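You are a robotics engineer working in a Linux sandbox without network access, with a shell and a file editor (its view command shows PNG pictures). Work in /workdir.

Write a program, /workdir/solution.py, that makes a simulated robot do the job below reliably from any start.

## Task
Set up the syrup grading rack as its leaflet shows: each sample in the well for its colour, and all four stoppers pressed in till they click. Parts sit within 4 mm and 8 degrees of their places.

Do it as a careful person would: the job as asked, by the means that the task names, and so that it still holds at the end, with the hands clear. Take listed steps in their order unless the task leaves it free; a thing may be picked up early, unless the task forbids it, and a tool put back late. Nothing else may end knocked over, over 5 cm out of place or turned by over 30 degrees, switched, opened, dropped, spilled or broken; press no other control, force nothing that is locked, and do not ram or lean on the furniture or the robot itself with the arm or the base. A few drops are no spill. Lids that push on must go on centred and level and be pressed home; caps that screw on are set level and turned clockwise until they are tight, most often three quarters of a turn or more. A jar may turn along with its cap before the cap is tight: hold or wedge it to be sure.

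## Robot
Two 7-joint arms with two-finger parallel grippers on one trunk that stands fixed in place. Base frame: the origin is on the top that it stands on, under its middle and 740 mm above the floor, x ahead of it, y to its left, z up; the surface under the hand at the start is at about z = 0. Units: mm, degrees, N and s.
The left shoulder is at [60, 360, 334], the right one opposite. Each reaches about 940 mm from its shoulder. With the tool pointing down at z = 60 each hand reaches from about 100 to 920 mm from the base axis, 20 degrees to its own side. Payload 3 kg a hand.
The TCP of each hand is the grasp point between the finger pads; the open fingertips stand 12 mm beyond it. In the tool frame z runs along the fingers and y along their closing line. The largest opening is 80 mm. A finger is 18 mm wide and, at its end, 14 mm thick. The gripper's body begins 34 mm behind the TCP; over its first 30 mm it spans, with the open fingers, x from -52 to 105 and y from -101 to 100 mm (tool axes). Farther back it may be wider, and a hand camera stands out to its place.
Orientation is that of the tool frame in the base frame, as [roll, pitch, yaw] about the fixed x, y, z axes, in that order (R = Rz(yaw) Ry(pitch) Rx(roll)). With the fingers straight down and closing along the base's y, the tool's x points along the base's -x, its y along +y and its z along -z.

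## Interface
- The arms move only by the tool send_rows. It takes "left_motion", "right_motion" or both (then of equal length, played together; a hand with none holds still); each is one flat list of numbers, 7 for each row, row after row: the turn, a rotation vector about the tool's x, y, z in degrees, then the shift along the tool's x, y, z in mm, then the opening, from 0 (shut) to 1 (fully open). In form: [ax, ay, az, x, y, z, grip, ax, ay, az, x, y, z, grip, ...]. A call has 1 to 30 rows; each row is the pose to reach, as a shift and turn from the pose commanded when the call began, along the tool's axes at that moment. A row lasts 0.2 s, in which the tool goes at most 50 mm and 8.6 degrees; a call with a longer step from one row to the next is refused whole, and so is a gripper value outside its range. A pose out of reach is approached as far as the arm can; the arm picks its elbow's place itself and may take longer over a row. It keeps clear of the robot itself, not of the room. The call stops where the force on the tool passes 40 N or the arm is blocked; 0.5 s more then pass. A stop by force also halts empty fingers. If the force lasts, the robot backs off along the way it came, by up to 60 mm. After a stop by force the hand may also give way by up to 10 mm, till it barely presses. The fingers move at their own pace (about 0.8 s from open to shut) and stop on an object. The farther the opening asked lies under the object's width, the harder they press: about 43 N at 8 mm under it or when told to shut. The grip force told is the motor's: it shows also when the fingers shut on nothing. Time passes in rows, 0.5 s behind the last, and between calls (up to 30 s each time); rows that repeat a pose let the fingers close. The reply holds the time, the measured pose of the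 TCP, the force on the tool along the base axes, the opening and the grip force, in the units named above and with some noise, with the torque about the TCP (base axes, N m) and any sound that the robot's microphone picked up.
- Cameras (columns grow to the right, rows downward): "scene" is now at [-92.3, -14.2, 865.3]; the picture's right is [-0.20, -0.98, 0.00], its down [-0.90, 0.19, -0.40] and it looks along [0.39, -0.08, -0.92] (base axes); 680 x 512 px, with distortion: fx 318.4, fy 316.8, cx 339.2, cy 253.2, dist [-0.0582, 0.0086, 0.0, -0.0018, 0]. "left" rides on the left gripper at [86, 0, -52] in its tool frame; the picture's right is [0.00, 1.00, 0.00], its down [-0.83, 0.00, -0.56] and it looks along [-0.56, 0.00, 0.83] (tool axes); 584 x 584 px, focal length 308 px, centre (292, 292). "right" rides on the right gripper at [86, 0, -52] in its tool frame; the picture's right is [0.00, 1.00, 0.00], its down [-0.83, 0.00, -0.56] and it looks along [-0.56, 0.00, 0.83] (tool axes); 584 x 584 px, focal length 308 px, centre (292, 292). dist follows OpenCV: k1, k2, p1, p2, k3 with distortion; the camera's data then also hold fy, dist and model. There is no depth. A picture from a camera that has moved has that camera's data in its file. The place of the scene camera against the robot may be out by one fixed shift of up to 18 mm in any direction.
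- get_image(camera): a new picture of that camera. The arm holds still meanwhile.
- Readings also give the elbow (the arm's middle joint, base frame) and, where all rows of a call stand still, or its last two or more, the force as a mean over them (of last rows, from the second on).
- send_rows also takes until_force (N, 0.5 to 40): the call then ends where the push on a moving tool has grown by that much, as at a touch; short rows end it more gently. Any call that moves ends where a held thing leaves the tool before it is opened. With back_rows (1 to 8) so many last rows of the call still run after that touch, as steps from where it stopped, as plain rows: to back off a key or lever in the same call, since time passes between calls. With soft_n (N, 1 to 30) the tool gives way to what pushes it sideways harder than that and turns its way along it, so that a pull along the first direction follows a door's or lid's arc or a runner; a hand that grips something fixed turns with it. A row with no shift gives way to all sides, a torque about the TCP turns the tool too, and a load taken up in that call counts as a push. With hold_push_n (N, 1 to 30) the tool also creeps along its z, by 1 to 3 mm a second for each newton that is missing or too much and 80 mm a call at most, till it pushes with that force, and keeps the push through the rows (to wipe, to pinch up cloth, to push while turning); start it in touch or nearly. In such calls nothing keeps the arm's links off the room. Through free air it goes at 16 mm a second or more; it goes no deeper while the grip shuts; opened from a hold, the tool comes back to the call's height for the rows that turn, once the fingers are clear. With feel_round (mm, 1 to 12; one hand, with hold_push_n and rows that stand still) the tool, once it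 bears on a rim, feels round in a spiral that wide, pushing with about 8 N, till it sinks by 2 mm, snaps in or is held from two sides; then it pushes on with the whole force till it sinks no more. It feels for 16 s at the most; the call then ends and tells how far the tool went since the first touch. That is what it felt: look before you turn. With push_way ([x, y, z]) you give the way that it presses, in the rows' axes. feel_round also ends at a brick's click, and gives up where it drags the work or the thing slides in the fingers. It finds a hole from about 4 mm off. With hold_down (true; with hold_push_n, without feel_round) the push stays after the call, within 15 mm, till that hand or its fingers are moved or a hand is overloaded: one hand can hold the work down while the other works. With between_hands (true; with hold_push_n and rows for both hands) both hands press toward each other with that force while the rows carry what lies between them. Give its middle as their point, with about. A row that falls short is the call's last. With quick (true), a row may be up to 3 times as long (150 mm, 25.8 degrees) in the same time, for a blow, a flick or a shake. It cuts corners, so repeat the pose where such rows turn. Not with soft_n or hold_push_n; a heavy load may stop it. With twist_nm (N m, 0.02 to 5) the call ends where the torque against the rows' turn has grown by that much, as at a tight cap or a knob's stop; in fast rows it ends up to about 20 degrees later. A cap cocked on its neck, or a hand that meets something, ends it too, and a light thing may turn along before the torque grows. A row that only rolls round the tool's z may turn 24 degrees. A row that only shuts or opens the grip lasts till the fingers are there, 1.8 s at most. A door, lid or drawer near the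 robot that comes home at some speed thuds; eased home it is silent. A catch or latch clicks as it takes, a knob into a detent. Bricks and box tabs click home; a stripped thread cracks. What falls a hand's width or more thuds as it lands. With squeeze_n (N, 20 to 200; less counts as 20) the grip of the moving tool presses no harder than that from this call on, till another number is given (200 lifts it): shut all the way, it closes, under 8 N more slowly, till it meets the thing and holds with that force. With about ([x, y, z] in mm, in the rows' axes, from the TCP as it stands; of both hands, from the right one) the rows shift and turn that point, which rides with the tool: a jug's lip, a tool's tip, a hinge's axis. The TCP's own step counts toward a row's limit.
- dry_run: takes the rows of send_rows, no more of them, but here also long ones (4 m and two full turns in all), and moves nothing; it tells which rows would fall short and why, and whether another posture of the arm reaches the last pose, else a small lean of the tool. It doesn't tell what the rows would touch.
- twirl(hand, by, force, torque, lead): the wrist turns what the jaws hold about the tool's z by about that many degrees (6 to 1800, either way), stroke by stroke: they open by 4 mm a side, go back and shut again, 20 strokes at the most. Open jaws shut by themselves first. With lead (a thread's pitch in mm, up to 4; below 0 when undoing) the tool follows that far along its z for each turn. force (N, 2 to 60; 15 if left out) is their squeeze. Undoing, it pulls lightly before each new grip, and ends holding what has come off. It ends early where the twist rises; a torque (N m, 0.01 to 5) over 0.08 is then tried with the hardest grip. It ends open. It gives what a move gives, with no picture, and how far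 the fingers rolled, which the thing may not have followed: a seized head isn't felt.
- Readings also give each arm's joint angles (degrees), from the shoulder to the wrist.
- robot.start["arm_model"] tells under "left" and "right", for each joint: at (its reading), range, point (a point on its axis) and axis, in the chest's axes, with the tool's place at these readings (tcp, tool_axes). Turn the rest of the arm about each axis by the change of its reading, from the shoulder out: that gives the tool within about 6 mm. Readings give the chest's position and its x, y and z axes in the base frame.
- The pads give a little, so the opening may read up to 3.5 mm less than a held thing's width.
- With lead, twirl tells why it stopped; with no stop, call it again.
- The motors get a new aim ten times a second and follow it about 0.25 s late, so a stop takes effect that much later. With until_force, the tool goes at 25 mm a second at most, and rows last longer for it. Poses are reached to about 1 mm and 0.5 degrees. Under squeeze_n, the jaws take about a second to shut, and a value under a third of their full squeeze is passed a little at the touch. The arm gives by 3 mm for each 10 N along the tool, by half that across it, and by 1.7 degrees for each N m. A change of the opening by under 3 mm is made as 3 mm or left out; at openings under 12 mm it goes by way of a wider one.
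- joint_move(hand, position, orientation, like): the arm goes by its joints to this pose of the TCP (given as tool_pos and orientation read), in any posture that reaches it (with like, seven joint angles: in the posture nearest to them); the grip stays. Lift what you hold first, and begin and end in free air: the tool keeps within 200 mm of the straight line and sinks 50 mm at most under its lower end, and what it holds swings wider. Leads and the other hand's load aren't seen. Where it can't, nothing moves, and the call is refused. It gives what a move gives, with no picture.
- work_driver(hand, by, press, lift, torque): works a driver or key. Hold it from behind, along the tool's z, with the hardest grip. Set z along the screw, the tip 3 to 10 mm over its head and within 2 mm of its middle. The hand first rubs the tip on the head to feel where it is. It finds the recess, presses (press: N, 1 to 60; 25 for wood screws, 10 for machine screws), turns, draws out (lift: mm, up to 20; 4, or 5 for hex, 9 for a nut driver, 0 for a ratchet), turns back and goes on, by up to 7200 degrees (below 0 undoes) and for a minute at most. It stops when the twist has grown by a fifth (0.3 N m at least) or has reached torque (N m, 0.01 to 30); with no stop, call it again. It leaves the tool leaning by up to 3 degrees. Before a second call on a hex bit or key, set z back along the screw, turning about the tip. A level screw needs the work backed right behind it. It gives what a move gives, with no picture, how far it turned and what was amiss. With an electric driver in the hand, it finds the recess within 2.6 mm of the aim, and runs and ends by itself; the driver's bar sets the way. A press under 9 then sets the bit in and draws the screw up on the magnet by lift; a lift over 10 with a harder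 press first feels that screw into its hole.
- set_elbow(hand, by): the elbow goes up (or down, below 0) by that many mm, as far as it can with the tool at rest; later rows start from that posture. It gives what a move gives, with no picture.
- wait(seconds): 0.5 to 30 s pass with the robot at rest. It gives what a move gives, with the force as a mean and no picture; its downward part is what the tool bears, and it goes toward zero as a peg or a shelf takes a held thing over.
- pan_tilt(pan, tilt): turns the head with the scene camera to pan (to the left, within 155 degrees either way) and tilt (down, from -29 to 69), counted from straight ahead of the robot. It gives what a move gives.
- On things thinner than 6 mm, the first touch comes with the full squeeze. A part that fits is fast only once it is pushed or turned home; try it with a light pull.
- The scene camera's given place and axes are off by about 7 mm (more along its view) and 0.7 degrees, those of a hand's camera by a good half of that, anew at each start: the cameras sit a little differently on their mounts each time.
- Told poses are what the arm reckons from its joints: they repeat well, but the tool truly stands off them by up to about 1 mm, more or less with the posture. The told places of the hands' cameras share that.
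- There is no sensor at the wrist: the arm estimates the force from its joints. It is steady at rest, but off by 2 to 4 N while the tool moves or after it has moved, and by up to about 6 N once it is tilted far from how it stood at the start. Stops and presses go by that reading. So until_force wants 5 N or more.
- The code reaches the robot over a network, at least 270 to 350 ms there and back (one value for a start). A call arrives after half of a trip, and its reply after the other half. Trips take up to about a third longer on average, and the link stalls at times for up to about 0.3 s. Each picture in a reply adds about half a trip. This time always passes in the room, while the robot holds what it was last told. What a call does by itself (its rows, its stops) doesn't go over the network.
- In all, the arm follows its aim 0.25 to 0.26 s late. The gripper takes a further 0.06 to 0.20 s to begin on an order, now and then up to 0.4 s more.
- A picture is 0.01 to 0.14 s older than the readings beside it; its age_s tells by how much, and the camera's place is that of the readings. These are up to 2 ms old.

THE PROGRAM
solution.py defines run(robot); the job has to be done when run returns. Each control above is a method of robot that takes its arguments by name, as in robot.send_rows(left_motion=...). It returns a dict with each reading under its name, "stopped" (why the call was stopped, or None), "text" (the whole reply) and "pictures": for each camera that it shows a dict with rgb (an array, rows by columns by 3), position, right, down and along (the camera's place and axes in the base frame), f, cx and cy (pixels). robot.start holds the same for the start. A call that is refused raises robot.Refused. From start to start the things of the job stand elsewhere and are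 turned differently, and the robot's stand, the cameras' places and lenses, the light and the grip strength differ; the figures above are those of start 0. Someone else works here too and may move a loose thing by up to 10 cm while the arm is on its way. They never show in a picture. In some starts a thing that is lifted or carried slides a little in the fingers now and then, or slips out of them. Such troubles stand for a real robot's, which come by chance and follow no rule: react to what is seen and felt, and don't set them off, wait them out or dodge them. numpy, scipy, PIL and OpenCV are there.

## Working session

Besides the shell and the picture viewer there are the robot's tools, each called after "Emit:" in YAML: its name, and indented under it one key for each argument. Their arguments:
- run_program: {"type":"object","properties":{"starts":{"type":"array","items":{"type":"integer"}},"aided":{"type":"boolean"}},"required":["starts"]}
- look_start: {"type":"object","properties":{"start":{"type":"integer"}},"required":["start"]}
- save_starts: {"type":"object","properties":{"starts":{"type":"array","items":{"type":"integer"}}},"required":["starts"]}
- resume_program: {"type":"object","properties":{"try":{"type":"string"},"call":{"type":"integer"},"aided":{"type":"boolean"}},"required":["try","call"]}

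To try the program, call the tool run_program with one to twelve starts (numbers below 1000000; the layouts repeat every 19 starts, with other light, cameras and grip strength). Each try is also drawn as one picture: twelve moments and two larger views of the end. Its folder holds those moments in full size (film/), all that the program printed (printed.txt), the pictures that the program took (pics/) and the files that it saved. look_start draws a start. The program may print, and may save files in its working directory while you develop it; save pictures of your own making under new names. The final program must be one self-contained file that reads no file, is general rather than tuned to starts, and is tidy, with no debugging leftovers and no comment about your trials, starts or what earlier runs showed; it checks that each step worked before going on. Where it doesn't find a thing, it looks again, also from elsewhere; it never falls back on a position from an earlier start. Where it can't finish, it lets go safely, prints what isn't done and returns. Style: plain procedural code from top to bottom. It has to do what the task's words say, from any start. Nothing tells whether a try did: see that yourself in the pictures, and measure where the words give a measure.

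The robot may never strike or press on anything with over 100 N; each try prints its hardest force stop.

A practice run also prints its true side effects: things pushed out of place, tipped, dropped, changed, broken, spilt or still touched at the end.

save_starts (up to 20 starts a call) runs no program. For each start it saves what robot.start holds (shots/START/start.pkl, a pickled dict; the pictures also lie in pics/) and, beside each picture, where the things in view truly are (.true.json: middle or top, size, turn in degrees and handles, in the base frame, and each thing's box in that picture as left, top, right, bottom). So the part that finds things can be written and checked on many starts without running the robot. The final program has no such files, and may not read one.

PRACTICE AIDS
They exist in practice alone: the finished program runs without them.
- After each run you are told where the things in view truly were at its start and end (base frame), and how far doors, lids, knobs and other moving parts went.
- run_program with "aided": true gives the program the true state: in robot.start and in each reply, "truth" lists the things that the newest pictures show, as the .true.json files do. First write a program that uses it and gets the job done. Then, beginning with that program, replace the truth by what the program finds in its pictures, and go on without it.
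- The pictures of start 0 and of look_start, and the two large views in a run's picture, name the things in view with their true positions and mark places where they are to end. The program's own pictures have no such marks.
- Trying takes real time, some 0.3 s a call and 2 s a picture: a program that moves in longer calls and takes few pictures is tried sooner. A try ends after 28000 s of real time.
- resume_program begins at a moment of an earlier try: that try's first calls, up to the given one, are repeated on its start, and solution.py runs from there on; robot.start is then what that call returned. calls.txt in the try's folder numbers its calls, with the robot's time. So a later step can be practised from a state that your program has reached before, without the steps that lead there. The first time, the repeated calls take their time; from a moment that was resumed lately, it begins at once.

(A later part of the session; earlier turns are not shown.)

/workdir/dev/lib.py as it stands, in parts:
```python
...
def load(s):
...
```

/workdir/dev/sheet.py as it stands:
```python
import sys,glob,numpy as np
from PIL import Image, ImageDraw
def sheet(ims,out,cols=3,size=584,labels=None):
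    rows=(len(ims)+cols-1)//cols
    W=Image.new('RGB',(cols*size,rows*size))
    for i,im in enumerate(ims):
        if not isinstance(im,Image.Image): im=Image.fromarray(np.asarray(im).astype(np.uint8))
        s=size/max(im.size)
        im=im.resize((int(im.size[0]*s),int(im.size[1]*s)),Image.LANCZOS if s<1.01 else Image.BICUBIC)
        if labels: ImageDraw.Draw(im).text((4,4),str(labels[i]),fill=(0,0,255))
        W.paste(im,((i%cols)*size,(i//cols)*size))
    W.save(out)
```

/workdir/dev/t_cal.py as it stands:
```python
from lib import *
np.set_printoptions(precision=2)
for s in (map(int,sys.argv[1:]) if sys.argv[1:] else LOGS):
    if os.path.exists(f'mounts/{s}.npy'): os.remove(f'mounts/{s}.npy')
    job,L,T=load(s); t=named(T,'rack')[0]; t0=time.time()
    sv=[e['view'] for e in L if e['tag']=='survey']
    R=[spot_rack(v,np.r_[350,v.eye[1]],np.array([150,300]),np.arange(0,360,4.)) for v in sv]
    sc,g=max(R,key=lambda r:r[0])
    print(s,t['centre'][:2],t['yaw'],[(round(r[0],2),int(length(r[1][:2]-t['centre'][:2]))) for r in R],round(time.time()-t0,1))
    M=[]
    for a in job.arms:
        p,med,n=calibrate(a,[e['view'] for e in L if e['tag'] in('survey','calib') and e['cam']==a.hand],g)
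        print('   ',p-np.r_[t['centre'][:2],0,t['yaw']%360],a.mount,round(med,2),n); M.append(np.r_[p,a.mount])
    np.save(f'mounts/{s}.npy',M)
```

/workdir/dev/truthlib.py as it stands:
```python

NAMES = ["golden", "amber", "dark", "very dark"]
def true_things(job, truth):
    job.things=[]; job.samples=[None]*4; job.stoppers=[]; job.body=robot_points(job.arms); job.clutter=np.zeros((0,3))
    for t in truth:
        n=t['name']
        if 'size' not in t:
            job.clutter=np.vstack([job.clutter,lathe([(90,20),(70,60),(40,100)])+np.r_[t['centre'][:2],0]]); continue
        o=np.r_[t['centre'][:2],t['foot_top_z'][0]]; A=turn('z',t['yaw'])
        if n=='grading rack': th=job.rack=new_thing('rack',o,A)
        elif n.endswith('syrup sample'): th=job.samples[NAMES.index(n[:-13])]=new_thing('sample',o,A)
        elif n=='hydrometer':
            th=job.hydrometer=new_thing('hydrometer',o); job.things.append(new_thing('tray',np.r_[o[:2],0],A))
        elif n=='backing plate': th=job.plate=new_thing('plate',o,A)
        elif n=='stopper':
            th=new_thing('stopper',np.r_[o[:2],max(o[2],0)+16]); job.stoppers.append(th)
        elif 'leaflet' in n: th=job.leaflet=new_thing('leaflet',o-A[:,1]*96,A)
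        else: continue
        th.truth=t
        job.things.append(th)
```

Emit:
run_program:
  starts: [2,3,4,6,8,9,10,11,14,15,17,18]
  aided: true

```text
start 2: the program ran to its end; ended at 70 s after 34 calls; force stops 0; side effects: none; picture: runs/015_start2/film.png
truly, at the start (base frame, mm): grading rack middle [325.0, 144.0, 20.0], turned -133.0 degrees; golden syrup sample middle [400.0, 342.0, 43.0], turned 147.0 degrees; amber syrup sample middle [283.0, 415.0, 43.0], turned -179.0 degrees; dark syrup sample middle [402.0, 407.0, 43.0], turned -53.0 degrees; very dark syrup sample middle [333.0, 338.0, 43.0], turned 11.0 degrees; hydrometer middle [333.0, -150.0, 72.0], turned -90.0 degrees; backing plate middle [398.0, -150.0, 51.0], turned -90.0 degrees; stopper middle [301.0, -18.0, 12.0], turned -132.0 degrees; stopper middle [267.0, -204.0, 18.0], turned -33.0 degrees; stopper middle [128.0, -221.0, 12.0], turned -77.0 degrees; stopper middle [167.0, -114.0, 12.0], turned 9.0 degrees; syrup grading leaflet middle [581.0, 125.0, 133.0], turned -93.0 degrees; stopper tray middle [330.0, -150.0, 15.0], turned -90.0 degrees; green t-shirt middle [409.0, 612.0, 32.0], its own corners (two of the hem, then the upper outer ends) [[405.0, 691.0, 1.0], [413.0, 619.0, 1.0], [311.0, 563.0, 1.0], [486.0, 667.0, 1.0]], the middle of its top edge [387.0, 528.0, 5.0], 21% lying open; sample tray middle [330.0, 395.0, 6.0], turned -90.0 degrees
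truly, at the end (base frame, mm): grading rack middle [325.0, 144.0, 20.0], turned -133.0 degrees; golden syrup sample middle [400.0, 342.0, 43.0], turned 147.0 degrees; amber syrup sample middle [283.0, 415.0, 43.0], turned -179.0 degrees; dark syrup sample middle [402.0, 407.0, 43.0], turned -53.0 degrees; very dark syrup sample middle [333.0, 338.0, 43.0], turned 11.0 degrees; hydrometer middle [333.0, -150.0, 72.0], turned -90.0 degrees; backing plate middle [398.0, -150.0, 51.0], turned -90.0 degrees; stopper middle [301.0, -18.0, 12.0], turned -132.0 degrees; stopper middle [267.0, -204.0, 18.0], turned -33.0 degrees; stopper middle [128.0, -221.0, 12.0], turned -77.0 degrees; stopper middle [167.0, -114.0, 12.0], turned 9.0 degrees; syrup grading leaflet middle [581.0, 125.0, 133.0], turned -93.0 degrees; sample tray middle [330.0, 395.0, 6.0], turned -90.0 degrees; stopper tray middle [330.0, -150.0, 15.0], turned -90.0 degrees

start 3: the program ran to its end; ended at 65 s after 33 calls; force stops 0; side effects: none; picture: runs/015_start3/film.png
truly, at the start (base frame, mm): grading rack middle [327.0, 74.0, 20.0], turned -125.0 degrees; golden syrup sample middle [412.0, 266.0, 43.0], turned 57.0 degrees; amber syrup sample middle [285.0, 410.0, 43.0], turned 80.0 degrees; dark syrup sample middle [337.0, 359.0, 43.0], turned -89.0 degrees; very dark syrup sample middle [344.0, 418.0, 43.0], turned 112.0 degrees; hydrometer middle [345.0, -215.0, 72.0], turned -89.0 degrees; backing plate middle [408.0, -214.0, 51.0], turned -89.0 degrees; stopper middle [321.0, -129.0, 18.0], turned -167.0 degrees; stopper middle [209.0, -247.0, 12.0], turned 84.0 degrees; stopper middle [257.0, -225.0, 18.0], turned -106.0 degrees; stopper middle [197.0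, -187.0, 12.0], turned -96.0 degrees; syrup grading leaflet middle [589.0, 96.0, 133.0], turned -92.0 degrees; green t-shirt middle [409.0, 562.0, 32.0], its own corners (two of the hem, then the upper outer ends) [[405.0, 641.0, 1.0], [413.0, 569.0, 1.0], [311.0, 513.0, 1.0], [486.0, 617.0, 1.0]], the middle of its top edge [387.0, 478.0, 5.0], 21% lying open; sample tray middle [348.0, 345.0, 6.0], turned -94.0 degrees; stopper tray middle [342.0, -215.0, 15.0], turned -89.0 degrees
truly, at the end (base frame, mm): grading rack middle [327.0, 74.0, 20.0], turned -125.0 degrees; golden syrup sample middle [412.0, 266.0, 43.0], turned 57.0 degrees; amber syrup sample middle [285.0, 410.0, 43.0], turned 80.0 degrees; dark syrup sample middle [337.0, 359.0, 43.0], turned -89.0 degrees; very dark syrup sample middle [344.0, 418.0, 43.0], turned 112.0 degrees; hydrometer middle [345.0, -215.0, 72.0], turned -89.0 degrees; backing plate middle [408.0, -214.0, 51.0], turned -89.0 degrees; stopper middle [321.0, -129.0, 18.0], turned -167.0 degrees; stopper middle [209.0, -247.0, 12.0], turned 84.0 degrees; stopper middle [257.0, -225.0, 18.0], turned -106.0 degrees; stopper middle [197.0, -187.0, 12.0], turned -96.0 degrees; syrup grading leaflet middle [589.0, 96.0, 133.0], turned -92.0 degrees; sample tray middle [348.0, 345.0, 6.0], turned -94.0 degrees; stopper tray middle [342.0, -215.0, 15.0], turned -89.0 degrees

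start 4: the program ran to its end; ended at 63 s after 31 calls; force stops 0; side effects: none; picture: runs/015_start4/film.png
truly, at the start (base frame, mm): grading rack middle [376.0, 86.0, 20.0], turned -87.0 degrees; golden syrup sample middle [357.0, 286.0, 43.0], turned -14.0 degrees; amber syrup sample middle [259.0, 378.0, 43.0], turned -163.0 degrees; dark syrup sample middle [340.0, 423.0, 43.0], turned -8.0 degrees; very dark syrup sample middle [285.0, 300.0, 43.0], turned -93.0 degrees; hydrometer middle [333.0, -200.0, 72.0], turned -90.0 degrees; backing plate middle [398.0, -200.0, 51.0], turned -90.0 degrees; stopper middle [277.0, -27.0, 12.0], turned -54.0 degrees; stopper middle [152.0, -238.0, 12.0], turned -61.0 degrees; stopper middle [205.0, -227.0, 12.0], turned -172.0 degrees; stopper middle [200.0, -275.0, 12.0], turned 25.0 degrees; syrup grading leaflet middle [580.0, 111.0, 133.0], turned -88.0 degrees; sample tray middle [330.0, 345.0, 6.0], turned -90.0 degrees; stopper tray middle [330.0, -200.0, 15.0], turned -90.0 degrees; green t-shirt middle [410.0, 562.0, 32.0], its own corners (two of the hem, then the upper outer ends) [[405.0, 641.0, 1.0], [413.0, 569.0, 1.0], [311.0, 513.0, 1.0], [486.0, 616.0, 1.0]], the middle of its top edge [387.0, 478.0, 5.0], 21% lying open
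truly, at the end (base frame, mm): grading rack middle [376.0, 86.0, 20.0], turned -87.0 degrees; golden syrup sample middle [357.0, 286.0, 43.0], turned -14.0 degrees; amber syrup sample middle [259.0, 378.0, 43.0], turned -163.0 degrees; dark syrup sample middle [340.0, 423.0, 43.0], turned -8.0 degrees; very dark syrup sample middle [285.0, 300.0, 43.0], turned -93.0 degrees; hydrometer middle [333.0, -200.0, 72.0], turned -90.0 degrees; backing plate middle [398.0, -200.0, 51.0], turned -90.0 degrees; stopper middle [277.0, -27.0, 12.0], turned -54.0 degrees; stopper middle [152.0, -238.0, 12.0], turned -61.0 degrees; stopper middle [205.0, -227.0, 12.0], turned -172.0 degrees; stopper middle [200.0, -275.0, 12.0], turned 25.0 degrees; syrup grading leaflet middle [580.0, 111.0, 133.0], turned -88.0 degrees; sample tray middle [330.0, 345.0, 6.0], turned -90.0 degrees; stopper tray middle [330.0, -200.0, 15.0], turned -90.0 degrees

start 6: the program ran to its end; ended at 62 s after 31 calls; force stops 0; side effects: none; picture: runs/015_start6/film.png
truly, at the start (base frame, mm): grading rack middle [313.0, 153.0, 20.0], turned -158.0 degrees; golden syrup sample middle [375.0, 350.0, 43.0], turned -86.0 degrees; amber syrup sample middle [299.0, 418.0, 43.0], turned 45.0 degrees; dark syrup sample middle [356.0, 427.0, 43.0], turned 162.0 degrees; very dark syrup sample middle [326.0, 360.0, 43.0], turned 9.0 degrees; hydrometer middle [333.0, -150.0, 72.0], turned -90.0 degrees; backing plate middle [398.0, -150.0, 51.0], turned -90.0 degrees; stopper middle [312.0, -88.0, 18.0], turned 110.0 degrees; stopper middle [148.0, -220.0, 12.0], turned 56.0 degrees; stopper middle [293.0, -137.0, 18.0], turned 45.0 degrees; stopper middle [207.0,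 -170.0, 12.0], turned -67.0 degrees; syrup grading leaflet middle [595.0, 166.0, 133.0], turned -90.0 degrees; sample tray middle [330.0, 395.0, 6.0], turned -90.0 degrees; stopper tray middle [330.0, -150.0, 15.0], turned -90.0 degrees; green t-shirt middle [410.0, 612.0, 32.0], its own corners (two of the hem, then the upper outer ends) [[405.0, 691.0, 1.0], [413.0, 619.0, 1.0], [311.0, 563.0, 1.0], [486.0, 666.0, 1.0]], the middle of its top edge [387.0, 528.0, 5.0], 21% lying open
truly, at the end (base frame, mm): grading rack middle [313.0, 153.0, 20.0], turned -158.0 degrees; golden syrup sample middle [375.0, 350.0, 43.0], turned -86.0 degrees; amber syrup sample middle [299.0, 418.0, 43.0], turned 45.0 degrees; dark syrup sample middle [356.0, 427.0, 43.0], turned 162.0 degrees; very dark syrup sample middle [326.0, 360.0, 43.0], turned 9.0 degrees; hydrometer middle [333.0, -150.0, 72.0], turned -90.0 degrees; backing plate middle [398.0, -150.0, 51.0], turned -90.0 degrees; stopper middle [312.0, -88.0, 18.0], turned 110.0 degrees; stopper middle [148.0, -220.0, 12.0], turned 56.0 degrees; stopper middle [293.0, -137.0, 18.0], turned 45.0 degrees; stopper middle [207.0, -170.0, 12.0], turned -67.0 degrees; syrup grading leaflet middle [595.0, 166.0, 133.0], turned -90.0 degrees; sample tray middle [330.0, 395.0, 6.0], turned -90.0 degrees; stopper tray middle [330.0, -150.0, 15.0], turned -90.0 degrees

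start 8: the program ran to its end; ended at 61 s after 29 calls; force stops 0; side effects: none; picture: runs/015_start8/film.png
truly, at the start (base frame, mm): grading rack middle [364.0, 27.0, 20.0], turned -77.0 degrees; golden syrup sample middle [370.0, 360.0, 43.0], turned 168.0 degrees; amber syrup sample middle [303.0, 287.0, 43.0], turned -30.0 degrees; dark syrup sample middle [374.0, 313.0, 43.0], turned -170.0 degrees; very dark syrup sample middle [304.0, 234.0, 43.0], turned 125.0 degrees; hydrometer middle [333.0, -250.0, 72.0], turned -90.0 degrees; backing plate middle [396.0, -250.0, 51.0], turned -90.0 degrees; stopper middle [245.0, -82.0, 12.0], turned 54.0 degrees; stopper middle [285.0, -248.0, 18.0], turned 68.0 degrees; stopper middle [164.0, -253.0, 12.0], turned 10.0 degrees; stopper middle [244.0, -317.0, 18.0], turned 174.0 degrees; syrup grading leaflet middle [568.0, 42.0, 133.0], turned -93.0 degrees; stopper tray middle [330.0, -250.0, 15.0], turned -90.0 degrees
truly, at the end (base frame, mm): grading rack middle [364.0, 27.0, 20.0], turned -77.0 degrees; golden syrup sample middle [370.0, 360.0, 43.0], turned 168.0 degrees; amber syrup sample middle [303.0, 287.0, 43.0], turned -30.0 degrees; dark syrup sample middle [374.0, 313.0, 43.0], turned -170.0 degrees; very dark syrup sample middle [304.0, 234.0, 43.0], turned 125.0 degrees; hydrometer middle [333.0, -250.0, 72.0], turned -90.0 degrees; backing plate middle [396.0, -250.0, 51.0], turned -90.0 degrees; stopper middle [245.0, -82.0, 12.0], turned 54.0 degrees; stopper middle [285.0, -248.0, 18.0], turned 68.0 degrees; stopper middle [164.0, -253.0, 12.0], turned 10.0 degrees; stopper middle [244.0, -317.0, 18.0], turned 174.0 degrees; syrup grading leaflet middle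 [568.0, 42.0, 133.0], turned -93.0 degrees; sample tray middle [335.0, 299.0, 6.0], turned -89.0 degrees; stopper tray middle [330.0, -250.0, 15.0], turned -90.0 degrees

start 9: the program ran to its end; ended at 62 s after 29 calls; force stops 0; side effects: none; picture: runs/015_start9/film.png
truly, at the start (base frame, mm): grading rack middle [385.0, 37.0, 20.0], turned -93.0 degrees; golden syrup sample middle [339.0, 298.0, 43.0], turned 28.0 degrees; amber syrup sample middle [258.0, 333.0, 43.0], turned -163.0 degrees; dark syrup sample middle [341.0, 367.0, 43.0], turned -24.0 degrees; very dark syrup sample middle [328.0, 241.0, 43.0], turned -18.0 degrees; hydrometer middle [356.0, -254.0, 72.0], turned -82.0 degrees; backing plate middle [420.0, -245.0, 51.0], turned -82.0 degrees; stopper middle [278.0, -65.0, 12.0], turned 127.0 degrees; stopper middle [166.0, -246.0, 12.0], turned -48.0 degrees; stopper middle [295.0, -263.0, 18.0], turned 121.0 degrees; stopper middle [199.0, -298.0, 12.0], turned -80.0 degrees; syrup grading leaflet middle [591.0, 44.0, 133.0], turned -92.0 degrees; stopper tray middle [353.0, -255.0, 15.0], turned -82.0 degrees
truly, at the end (base frame, mm): grading rack middle [385.0, 37.0, 20.0], turned -93.0 degrees; golden syrup sample middle [339.0, 298.0, 43.0], turned 28.0 degrees; amber syrup sample middle [258.0, 333.0, 43.0], turned -163.0 degrees; dark syrup sample middle [341.0, 367.0, 43.0], turned -24.0 degrees; very dark syrup sample middle [328.0, 241.0, 43.0], turned -18.0 degrees; hydrometer middle [356.0, -254.0, 72.0], turned -82.0 degrees; backing plate middle [420.0, -245.0, 51.0], turned -82.0 degrees; stopper middle [278.0, -65.0, 12.0], turned 127.0 degrees; stopper middle [166.0, -246.0, 12.0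], turned -48.0 degrees; stopper middle [295.0, -263.0, 18.0], turned 121.0 degrees; stopper middle [199.0, -298.0, 12.0], turned -80.0 degrees; syrup grading leaflet middle [591.0, 44.0, 133.0], turned -92.0 degrees; sample tray middle [330.0, 295.0, 6.0], turned -90.0 degrees; stopper tray middle [353.0, -255.0, 15.0], turned -82.0 degrees

start 10: the program ran to its end; ended at 64 s after 32 calls; force stops 0; side effects: none; picture: runs/015_start10/film.png
truly, at the start (base frame, mm): grading rack middle [347.0, 131.0, 20.0], turned -94.0 degrees; golden syrup sample middle [383.0, 411.0, 43.0], turned -61.0 degrees; amber syrup sample middle [268.0, 388.0, 43.0], turned -86.0 degrees; dark syrup sample middle [309.0, 333.0, 43.0], turned -173.0 degrees; very dark syrup sample middle [313.0, 385.0, 43.0], turned -90.0 degrees; hydrometer middle [333.0, -150.0, 72.0], turned -90.0 degrees; backing plate middle [396.0, -150.0, 51.0], turned -90.0 degrees; stopper middle [342.0, -72.0, 18.0], turned 127.0 degrees; stopper middle [270.0, -124.0, 18.0], turned 180.0 degrees; stopper middle [255.0, -200.0, 18.0], turned 145.0 degrees; stopper middle [146.0, -235.0, 12.0], turned 160.0 degrees; syrup grading leaflet middle [568.0, 43.0, 133.0], turned -93.0 degrees; sample tray middle [319.0, 396.0, 6.0], turned -90.0 degrees; green t-shirt middle [410.0, 612.0, 32.0], its own corners (two of the hem, then the upper outer ends) [[405.0, 691.0, 1.0], [413.0, 619.0, 1.0], [311.0, 563.0, 1.0], [486.0, 666.0, 1.0]], the middle of its top edge [387.0, 528.0, 5.0], 21% lying open; stopper tray middle [330.0, -150.0, 15.0], turned -90.0 degrees
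truly, at the end (base frame, mm): grading rack middle [347.0, 131.0, 20.0], turned -94.0 degrees; golden syrup sample middle [383.0, 411.0, 43.0], turned -61.0 degrees; amber syrup sample middle [268.0, 388.0, 43.0], turned -86.0 degrees; dark syrup sample middle [309.0, 333.0, 43.0], turned -173.0 degrees; very dark syrup sample middle [313.0, 385.0, 43.0], turned -90.0 degrees; hydrometer middle [333.0, -150.0, 72.0], turned -90.0 degrees; backing plate middle [396.0, -150.0, 51.0], turned -90.0 degrees; stopper middle [342.0, -72.0, 18.0], turned 127.0 degrees; stopper middle [270.0, -124.0, 18.0], turned 180.0 degrees; stopper middle [255.0, -200.0, 18.0], turned 145.0 degrees; stopper middle [146.0, -235.0, 12.0], turned 160.0 degrees; syrup grading leaflet middle [568.0, 43.0, 133.0], turned -93.0 degrees; sample tray middle [319.0, 396.0, 6.0], turned -90.0 degrees; stopper tray middle [330.0, -150.0, 15.0], turned -90.0 degrees

start 11: the program ran to its end; ended at 65 s after 32 calls; force stops 0; side effects: none; picture: runs/015_start11/film.png
truly, at the start (base frame, mm): grading rack middle [372.0, 134.0, 20.0], turned -87.0 degrees; golden syrup sample middle [366.0, 325.0, 43.0], turned 80.0 degrees; amber syrup sample middle [273.0, 420.0, 43.0], turned 139.0 degrees; dark syrup sample middle [365.0, 445.0, 43.0], turned 133.0 degrees; very dark syrup sample middle [283.0, 350.0, 43.0], turned -49.0 degrees; hydrometer middle [335.0, -173.0, 72.0], turned -80.0 degrees; backing plate middle [397.0, -162.0, 51.0], turned -80.0 degrees; stopper middle [305.0, -126.0, 18.0], turned -89.0 degrees; stopper middle [171.0, -192.0, 12.0], turned -149.0 degrees; stopper middle [239.0, -144.0, 18.0], turned 41.0 degrees; stopper middle [113.0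, -194.0, 12.0], turned -56.0 degrees; syrup grading leaflet middle [581.0, 174.0, 133.0], turned -88.0 degrees; sample tray middle [341.0, 392.0, 6.0], turned -92.0 degrees; green t-shirt middle [409.0, 612.0, 32.0], its own corners (two of the hem, then the upper outer ends) [[405.0, 691.0, 1.0], [413.0, 619.0, 1.0], [311.0, 563.0, 1.0], [486.0, 667.0, 1.0]], the middle of its top edge [387.0, 528.0, 5.0], 21% lying open; stopper tray middle [332.0, -174.0, 15.0], turned -80.0 degrees
truly, at the end (base frame, mm): grading rack middle [372.0, 134.0, 20.0], turned -87.0 degrees; golden syrup sample middle [366.0, 325.0, 43.0], turned 80.0 degrees; amber syrup sample middle [273.0, 420.0, 43.0], turned 139.0 degrees; dark syrup sample middle [365.0, 445.0, 43.0], turned 133.0 degrees; very dark syrup sample middle [283.0, 350.0, 43.0], turned -49.0 degrees; hydrometer middle [335.0, -173.0, 72.0], turned -80.0 degrees; backing plate middle [397.0, -162.0, 51.0], turned -80.0 degrees; stopper middle [305.0, -126.0, 18.0], turned -89.0 degrees; stopper middle [171.0, -192.0, 12.0], turned -149.0 degrees; stopper middle [239.0, -144.0, 18.0], turned 41.0 degrees; stopper middle [113.0, -194.0, 12.0], turned -56.0 degrees; syrup grading leaflet middle [581.0, 174.0, 133.0], turned -88.0 degrees; sample tray middle [341.0, 392.0, 6.0], turned -92.0 degrees; stopper tray middle [332.0, -174.0, 15.0], turned -80.0 degrees

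start 14: the program ran to its end; ended at 63 s after 31 calls; force stops 0; side effects: none; picture: runs/015_start14/film.png
truly, at the start (base frame, mm): grading rack middle [328.0, -8.0, 20.0], turned -152.0 degrees; golden syrup sample middle [353.0, 236.0, 43.0], turned 152.0 degrees; amber syrup sample middle [273.0, 332.0, 43.0], turned 51.0 degrees; dark syrup sample middle [374.0, 317.0, 43.0], turned 147.0 degrees; very dark syrup sample middle [286.0, 233.0, 43.0], turned -148.0 degrees; hydrometer middle [333.0, -250.0, 72.0], turned -90.0 degrees; backing plate middle [396.0, -250.0, 51.0], turned -90.0 degrees; stopper middle [315.0, -185.0, 18.0], turned -37.0 degrees; stopper middle [190.0, -190.0, 15.0], turned -98.0 degrees; stopper middle [270.0, -276.0, 18.0], turned 180.0 degrees; stopper middle [164.0, -188.0, 12.0], turned 58.0 degrees; syrup grading leaflet middle [588.0, 14.0, 133.0], turned -92.0 degrees; stopper tray middle [330.0, -250.0, 15.0], turned -90.0 degrees; sample tray middle [328.0, 300.0, 6.0], turned -87.0 degrees; green t-shirt middle [409.0, 512.0, 32.0], its own corners (two of the hem, then the upper outer ends) [[405.0, 591.0, 1.0], [413.0, 519.0, 1.0], [311.0, 463.0, 1.0], [486.0, 567.0, 1.0]], the middle of its top edge [387.0, 428.0, 5.0], 21% lying open
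truly, at the end (base frame, mm): grading rack middle [328.0, -8.0, 20.0], turned -152.0 degrees; golden syrup sample middle [353.0, 236.0, 43.0], turned 152.0 degrees; amber syrup sample middle [273.0, 332.0, 43.0], turned 51.0 degrees; dark syrup sample middle [374.0, 317.0, 43.0], turned 147.0 degrees; very dark syrup sample middle [286.0, 233.0, 43.0], turned -148.0 degrees; hydrometer middle [333.0, -250.0, 72.0], turned -90.0 degrees; backing plate middle [396.0, -250.0, 51.0], turned -90.0 degrees; stopper middle [315.0, -185.0, 18.0], turned -37.0 degrees; stopper middle [190.0, -190.0, 15.0], turned -98.0 degrees; stopper middle [270.0, -276.0, 18.0], turned 180.0 degrees; stopper middle [164.0, -188.0, 12.0], turned 58.0 degrees; syrup grading leaflet middle [588.0, 14.0, 133.0], turned -92.0 degrees; stopper tray middle [330.0, -250.0, 15.0], turned -90.0 degrees; sample tray middle [328.0, 300.0, 6.0], turned -87.0 degrees

start 15: the program ran to its end; ended at 64 s after 31 calls; force stops 0; side effects: none; picture: runs/015_start15/film.png
truly, at the start (base frame, mm): grading rack middle [410.0, -75.0, 20.0], turned -95.0 degrees; golden syrup sample middle [403.0, 210.0, 43.0], turned 79.0 degrees; amber syrup sample middle [92.0, 189.0, 37.0], turned -127.0 degrees; dark syrup sample middle [344.0, 253.0, 43.0], turned -70.0 degrees; very dark syrup sample middle [324.0, 192.0, 43.0], turned -164.0 degrees; hydrometer middle [333.0, -350.0, 72.0], turned -90.0 degrees; backing plate middle [396.0, -350.0, 51.0], turned -90.0 degrees; stopper middle [222.0, -191.0, 12.0], turned -57.0 degrees; stopper middle [178.0, -303.0, 12.0], turned 19.0 degrees; stopper middle [257.0, -343.0, 18.0], turned -85.0 degrees; syrup grading leaflet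 middle [584.0, -90.0, 133.0], turned -90.0 degrees; stopper tray middle [330.0, -350.0, 15.0], turned -90.0 degrees; sample tray middle [330.0, 195.0, 6.0], turned -90.0 degrees
truly, at the end (base frame, mm): grading rack middle [410.0, -75.0, 20.0], turned -95.0 degrees; golden syrup sample middle [403.0, 210.0, 43.0], turned 79.0 degrees; amber syrup sample middle [92.0, 189.0, 37.0], turned -127.0 degrees; dark syrup sample middle [344.0, 253.0, 43.0], turned -70.0 degrees; very dark syrup sample middle [324.0, 192.0, 43.0], turned -164.0 degrees; hydrometer middle [333.0, -350.0, 72.0], turned -90.0 degrees; backing plate middle [396.0, -350.0, 51.0], turned -90.0 degrees; stopper middle [222.0, -191.0, 12.0], turned -57.0 degrees; stopper middle [178.0, -303.0, 12.0], turned 19.0 degrees; stopper middle [181.0, -407.0, 12.0], turned 131.0 degrees; stopper middle [257.0, -343.0, 18.0], turned -85.0 degrees; syrup grading leaflet middle [584.0, -90.0, 133.0], turned -90.0 degrees; sample tray middle [330.0, 195.0, 6.0], turned -90.0 degrees; stopper tray middle [330.0, -350.0, 15.0], turned -90.0 degrees

start 17: the program ran to its end; ended at 67 s after 33 calls; force stops 0; side effects: none; picture: runs/015_start17/film.png
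truly, at the start (base frame, mm): grading rack middle [405.0, 137.0, 20.0], turned -82.0 degrees; golden syrup sample middle [375.0, 350.0, 43.0], turned -86.0 degrees; amber syrup sample middle [258.0, 393.0, 43.0], turned -116.0 degrees; dark syrup sample middle [336.0, 457.0, 43.0], turned 51.0 degrees; very dark syrup sample middle [324.0, 388.0, 43.0], turned 128.0 degrees; hydrometer middle [348.0, -175.0, 72.0], turned -86.0 degrees; backing plate middle [413.0, -171.0, 51.0], turned -86.0 degrees; stopper middle [281.0, 25.0, 12.0], turned -7.0 degrees; stopper middle [193.0, -229.0, 12.0], turned 141.0 degrees; stopper middle [120.0, -216.0, 12.0], turned -44.0 degrees; stopper middle [299.0, -132.0, 18.0], turned -70.0 degrees; syrup grading leaflet middle [584.0, 110.0, 133.0], turned -88.0 degrees; sample tray middle [330.0, 395.0, 6.0], turned -90.0 degrees; stopper tray middle [345.0, -176.0, 15.0], turned -86.0 degrees; green t-shirt middle [409.0, 612.0, 32.0], its own corners (two of the hem, then the upper outer ends) [[405.0, 691.0, 1.0], [413.0, 619.0, 1.0], [311.0, 563.0, 1.0], [486.0, 667.0, 1.0]], the middle of its top edge [387.0, 528.0, 5.0], 21% lying open
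truly, at the end (base frame, mm): grading rack middle [405.0, 137.0, 20.0], turned -82.0 degrees; golden syrup sample middle [375.0, 350.0, 43.0], turned -86.0 degrees; amber syrup sample middle [258.0, 393.0, 43.0], turned -116.0 degrees; dark syrup sample middle [336.0, 457.0, 43.0], turned 51.0 degrees; very dark syrup sample middle [324.0, 388.0, 43.0], turned 128.0 degrees; hydrometer middle [348.0, -175.0, 72.0], turned -86.0 degrees; backing plate middle [413.0, -171.0, 51.0], turned -86.0 degrees; stopper middle [281.0, 25.0, 12.0], turned -7.0 degrees; stopper middle [193.0, -229.0, 12.0], turned 141.0 degrees; stopper middle [120.0, -216.0, 12.0], turned -44.0 degrees; stopper middle [299.0, -132.0, 18.0], turned -70.0 degrees; syrup grading leaflet middle [584.0, 110.0, 133.0], turned -88.0 degrees; sample tray middle [330.0, 395.0, 6.0], turned -90.0 degrees; stopper tray middle [345.0, -176.0, 15.0], turned -86.0 degrees

start 18: the program ran to its end; ended at 59 s after 29 calls; force stops 0; side effects: none; picture: runs/015_start18/film.png
truly, at the start (base frame, mm): grading rack middle [393.0, -171.0, 20.0], turned -88.0 degrees; golden syrup sample middle [393.0, 78.0, 43.0], turned 66.0 degrees; amber syrup sample middle [132.0, 166.0, 37.0], turned 84.0 degrees; dark syrup sample middle [386.0, 150.0, 43.0], turned -33.0 degrees; very dark syrup sample middle [271.0, 21.0, 43.0], turned -82.0 degrees; hydrometer middle [333.0, -450.0, 72.0], turned -90.0 degrees; backing plate middle [396.0, -450.0, 51.0], turned -90.0 degrees; stopper middle [288.0, -289.0, 12.0], turned -60.0 degrees; stopper middle [287.0, -387.0, 18.0], turned -160.0 degrees; syrup grading leaflet middle [572.0, -167.0, 133.0], turned -85.0 degrees; stopper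 tray middle [330.0, -450.0, 15.0], turned -90.0 degrees; sample tray middle [319.0, 87.0, 6.0], turned -89.0 degrees
truly, at the end (base frame, mm): grading rack middle [393.0, -171.0, 20.0], turned -88.0 degrees; golden syrup sample middle [393.0, 78.0, 43.0], turned 66.0 degrees; amber syrup sample middle [132.0, 166.0, 37.0], turned 84.0 degrees; dark syrup sample middle [386.0, 150.0, 43.0], turned -33.0 degrees; very dark syrup sample middle [271.0, 21.0, 43.0], turned -82.0 degrees; hydrometer middle [333.0, -450.0, 72.0], turned -90.0 degrees; backing plate middle [396.0, -450.0, 51.0], turned -90.0 degrees; stopper middle [288.0, -289.0, 12.0], turned -60.0 degrees; stopper middle [287.0, -387.0, 18.0], turned -160.0 degrees; stopper middle [193.0, -401.0, 12.0], turned -130.0 degrees; stopper middle [258.0, -443.0, 18.0], turned -35.0 degrees; syrup grading leaflet middle [572.0, -167.0, 133.0], turned -85.0 degrees; sample tray middle [319.0, 87.0, 6.0], turned -89.0 degrees; stopper tray middle [330.0, -450.0, 15.0], turned -90.0 degrees
```

```bash
cd /workdir/dev; export OMP_NUM_THREADS=1; (python3 t_cal.py 2 3 4 6 8 9 > /tmp/c1.txt 2>&1 &) ; python3 t_cal.py 10 11 14 15 17 18 > /tmp/c2.txt 2>&1; sleep 5; cut -c1-100 /tmp/c1.txt /tmp/c2.txt; python3 - <<'E'
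from lib import *
ims=[];lab=[]
for s in (2,3,4,6,8,9,10,11,14,15,17,18):
    job,L,T=load(s); e=[e for e in L if e['tag']=='survey'][0 if s not in(15,18) else 1]
    ims.append(e['pic']['rgb']); lab.append(s)
sheet(ims,'/tmp/a.png',4,400,lab)
E
```

```text
2 [325.0, 144.0] -133.0 [(0.85, 1), (0.87, 1), (0.27, 352), (0.73, 7)] 0.7
    [ 0.84 -0.07  0.   -0.51] [-0.41  3.74 -0.11  0.21 -0.07  0.19] 0.27 [0.19 0.22 0.16 0.04 0.02 0
    [ 1.    0.83  0.   -0.42] [ 0.83 -4.71 -2.24  0.13  0.13 -0.01] 0.19 [0.08 0.1  0.1  0.02 0.04 0
3 [327.0, 74.0] -125.0 [(0.82, 5), (0.89, 6), (0.3, 183), (0.87, 1)] 0.8
    [-0.66  0.14  0.   -0.  ] [-5.31  2.31  3.11  0.4  -0.17 -0.13] 0.31 [0.24 0.21 0.21 0.02 0.03 0
    [-0.2   0.17 -0.    0.02] [-3.37  1.81 -4.97 -0.09  0.12 -0.19] 0.16 [0.26 0.12 0.15 0.01 0.03 0
4 [376.0, 86.0] -87.0 [(0.82, 3), (0.85, 2), (0.33, 329), (0.89, 0)] 0.7
    [ 0.94 -0.96  0.    0.65] [-1.84  0.37 -0.93 -0.15 -0.19 -0.11] 0.29 [0.12 0.17 0.12 0.03 0.03 0
    [-0.82 -0.23 -0.    0.46] [ 2.82  1.28 -0.21  0.27 -0.29 -0.26] 0.15 [0.16 0.04 0.11 0.01 0.02 0
6 [313.0, 153.0] -158.0 [(0.83, 5), (0.84, 5), (0.25, 364), (0.87, 2)] 0.7
    [ 0.    0.13  0.   -0.27] [ 0.78  1.62  2.23 -0.34 -0.15 -0.13] 0.3 [0.21 0.05 0.11 0.02 0.03 0.
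    [-0.24  1.03 -0.   -0.11] [ 1.35  0.64  1.58 -0.22  0.36 -0.27] 0.31 [0.32 0.09 0.13 0.01 0.03 0
8 [364.0, 27.0] -77.0 [(0.69, 51), (0.93, 2), (0.36, 123), (0.9, 8)] 0.6
    [-0.02 -0.9   0.   -0.02] [-2.2   0.06  2.58  0.14  0.22  0.23] 0.19 [0.11 0.09 0.2  0.01 0.01 0
    [-0.26 -0.18  0.    0.15] [ 0.65 -6.15  0.34  0.11  0.16 -0.04] 0.36 [0.06 0.03 0.17 0.01 0.01 0
9 [385.0, 37.0] -93.0 [(0.76, 55), (0.93, 3), (0.35, 127), (0.91, 3)] 0.6
    [-0.87  0.87 -0.    0.61] [ 2.63 -1.44 -2.51  0.27  0.02 -0.12] 0.16 [0.09 0.18 0.23 0.03 0.01 0
    [-0.24  1.97  0.    0.58] [ 3.23 -3.76 -7.18 -0.29 -0.06 -0.19] 0.32 [0.15 0.14 0.28 0.03 0.02 0
10 [347.0, 131.0] -94.0 [(0.83, 7), (0.85, 7), (0.24, 338), (0.67, 8)] 0.7
    [ 0.67  0.35  0.   -0.3 ] [-3.84 -0.63 -2.23  0.4  -0.14 -0.1 ] 0.21 [0.24 0.14 0.15 0.02 0.02 0
    [ 0.32  2.22  0.   -0.  ] [ 2.1  -0.85  9.85  0.67  0.13 -0.44] 0.31 [0.33 0.86 0.58 0.07 0.02 0
11 [372.0, 134.0] -87.0 [(0.92, 1), (0.91, 1), (0.3, 269), (0.74, 8)] 0.6
    [ 0.62 -0.08  0.   -0.53] [ 0.73  0.02 -2.47 -0.13  0.23  0.06] 0.24 [0.09 0.08 0.16 0.01 0.01 0
    [-0.71 -0.38 -0.   -0.42] [ 4.29  0.74 -1.64 -0.43  0.09 -0.17] 0.18 [0.09 0.17 0.09 0.02 0.01 0
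14 [328.0, -8.0] -152.0 [(0.34, 155), (0.95, 3), (0.49, 52), (0.95, 6)] 0.8
    [-0.56  0.18 -0.   -0.33] [ 3.22 -1.74  1.33 -0.45 -0.12  0.21] 0.32 [0.06 0.07 0.08 0.02 0.01 0
    [ 0.77  0.24  0.   -0.33] [-1.19  1.93  4.36 -0.61  0.45  0.27] 0.37 [0.1  0.17 0.13 0.02 0.01 0
15 [410.0, -75.0] -95.0 [(0.35, 142), (0.9, 5), (0.69, 6), (0.85, 3)] 0.7
    [-0.16  0.01  0.   -0.15] [-1.73 -1.21 -4.21  0.17 -0.08 -0.43] 0.25 [0.17 0.02 0.09 0.01 0.02 0
    [-0.7   0.35  0.   -0.08] [ 1.54  1.93 -7.16  0.18  0.04  0.07] 0.2 [0.18 0.09 0.13 0.02 0.02 0.
17 [405.0, 137.0] -82.0 [(0.83, 4), (0.83, 1), (0.26, 328), (0.66, 3)] 0.7
    [ 0.71 -0.65  0.   -0.44] [-0.87 -2.49 -5.41 -0.22 -0.13  0.18] 0.15 [0.17 0.21 0.18 0.03 0.02 0
    [-0.38  0.05  0.   -0.3 ] [-2.44 -0.29 -4.07 -0.01  0.25  0.03] 0.15 [0.09 0.09 0.19 0.02 0.02 0
18 [393.0, -171.0] -88.0 [(0.33, 784), (0.76, 50), (0.94, 5), (0.9, 6)] 0.6
    [-0.28 -0.47  0.   -0.16] [-1.68 -2.78  3.63 -0.07  0.31 -0.12] 0.19 [0.07 0.13 0.09 0.01 0.02 0
    [-0.96 -0.06  0.   -0.14] [-0.3   2.23 -3.88 -0.1  -0.49  0.13] 0.18 [0.16 0.16 0.14 0.02 0.02 0
```

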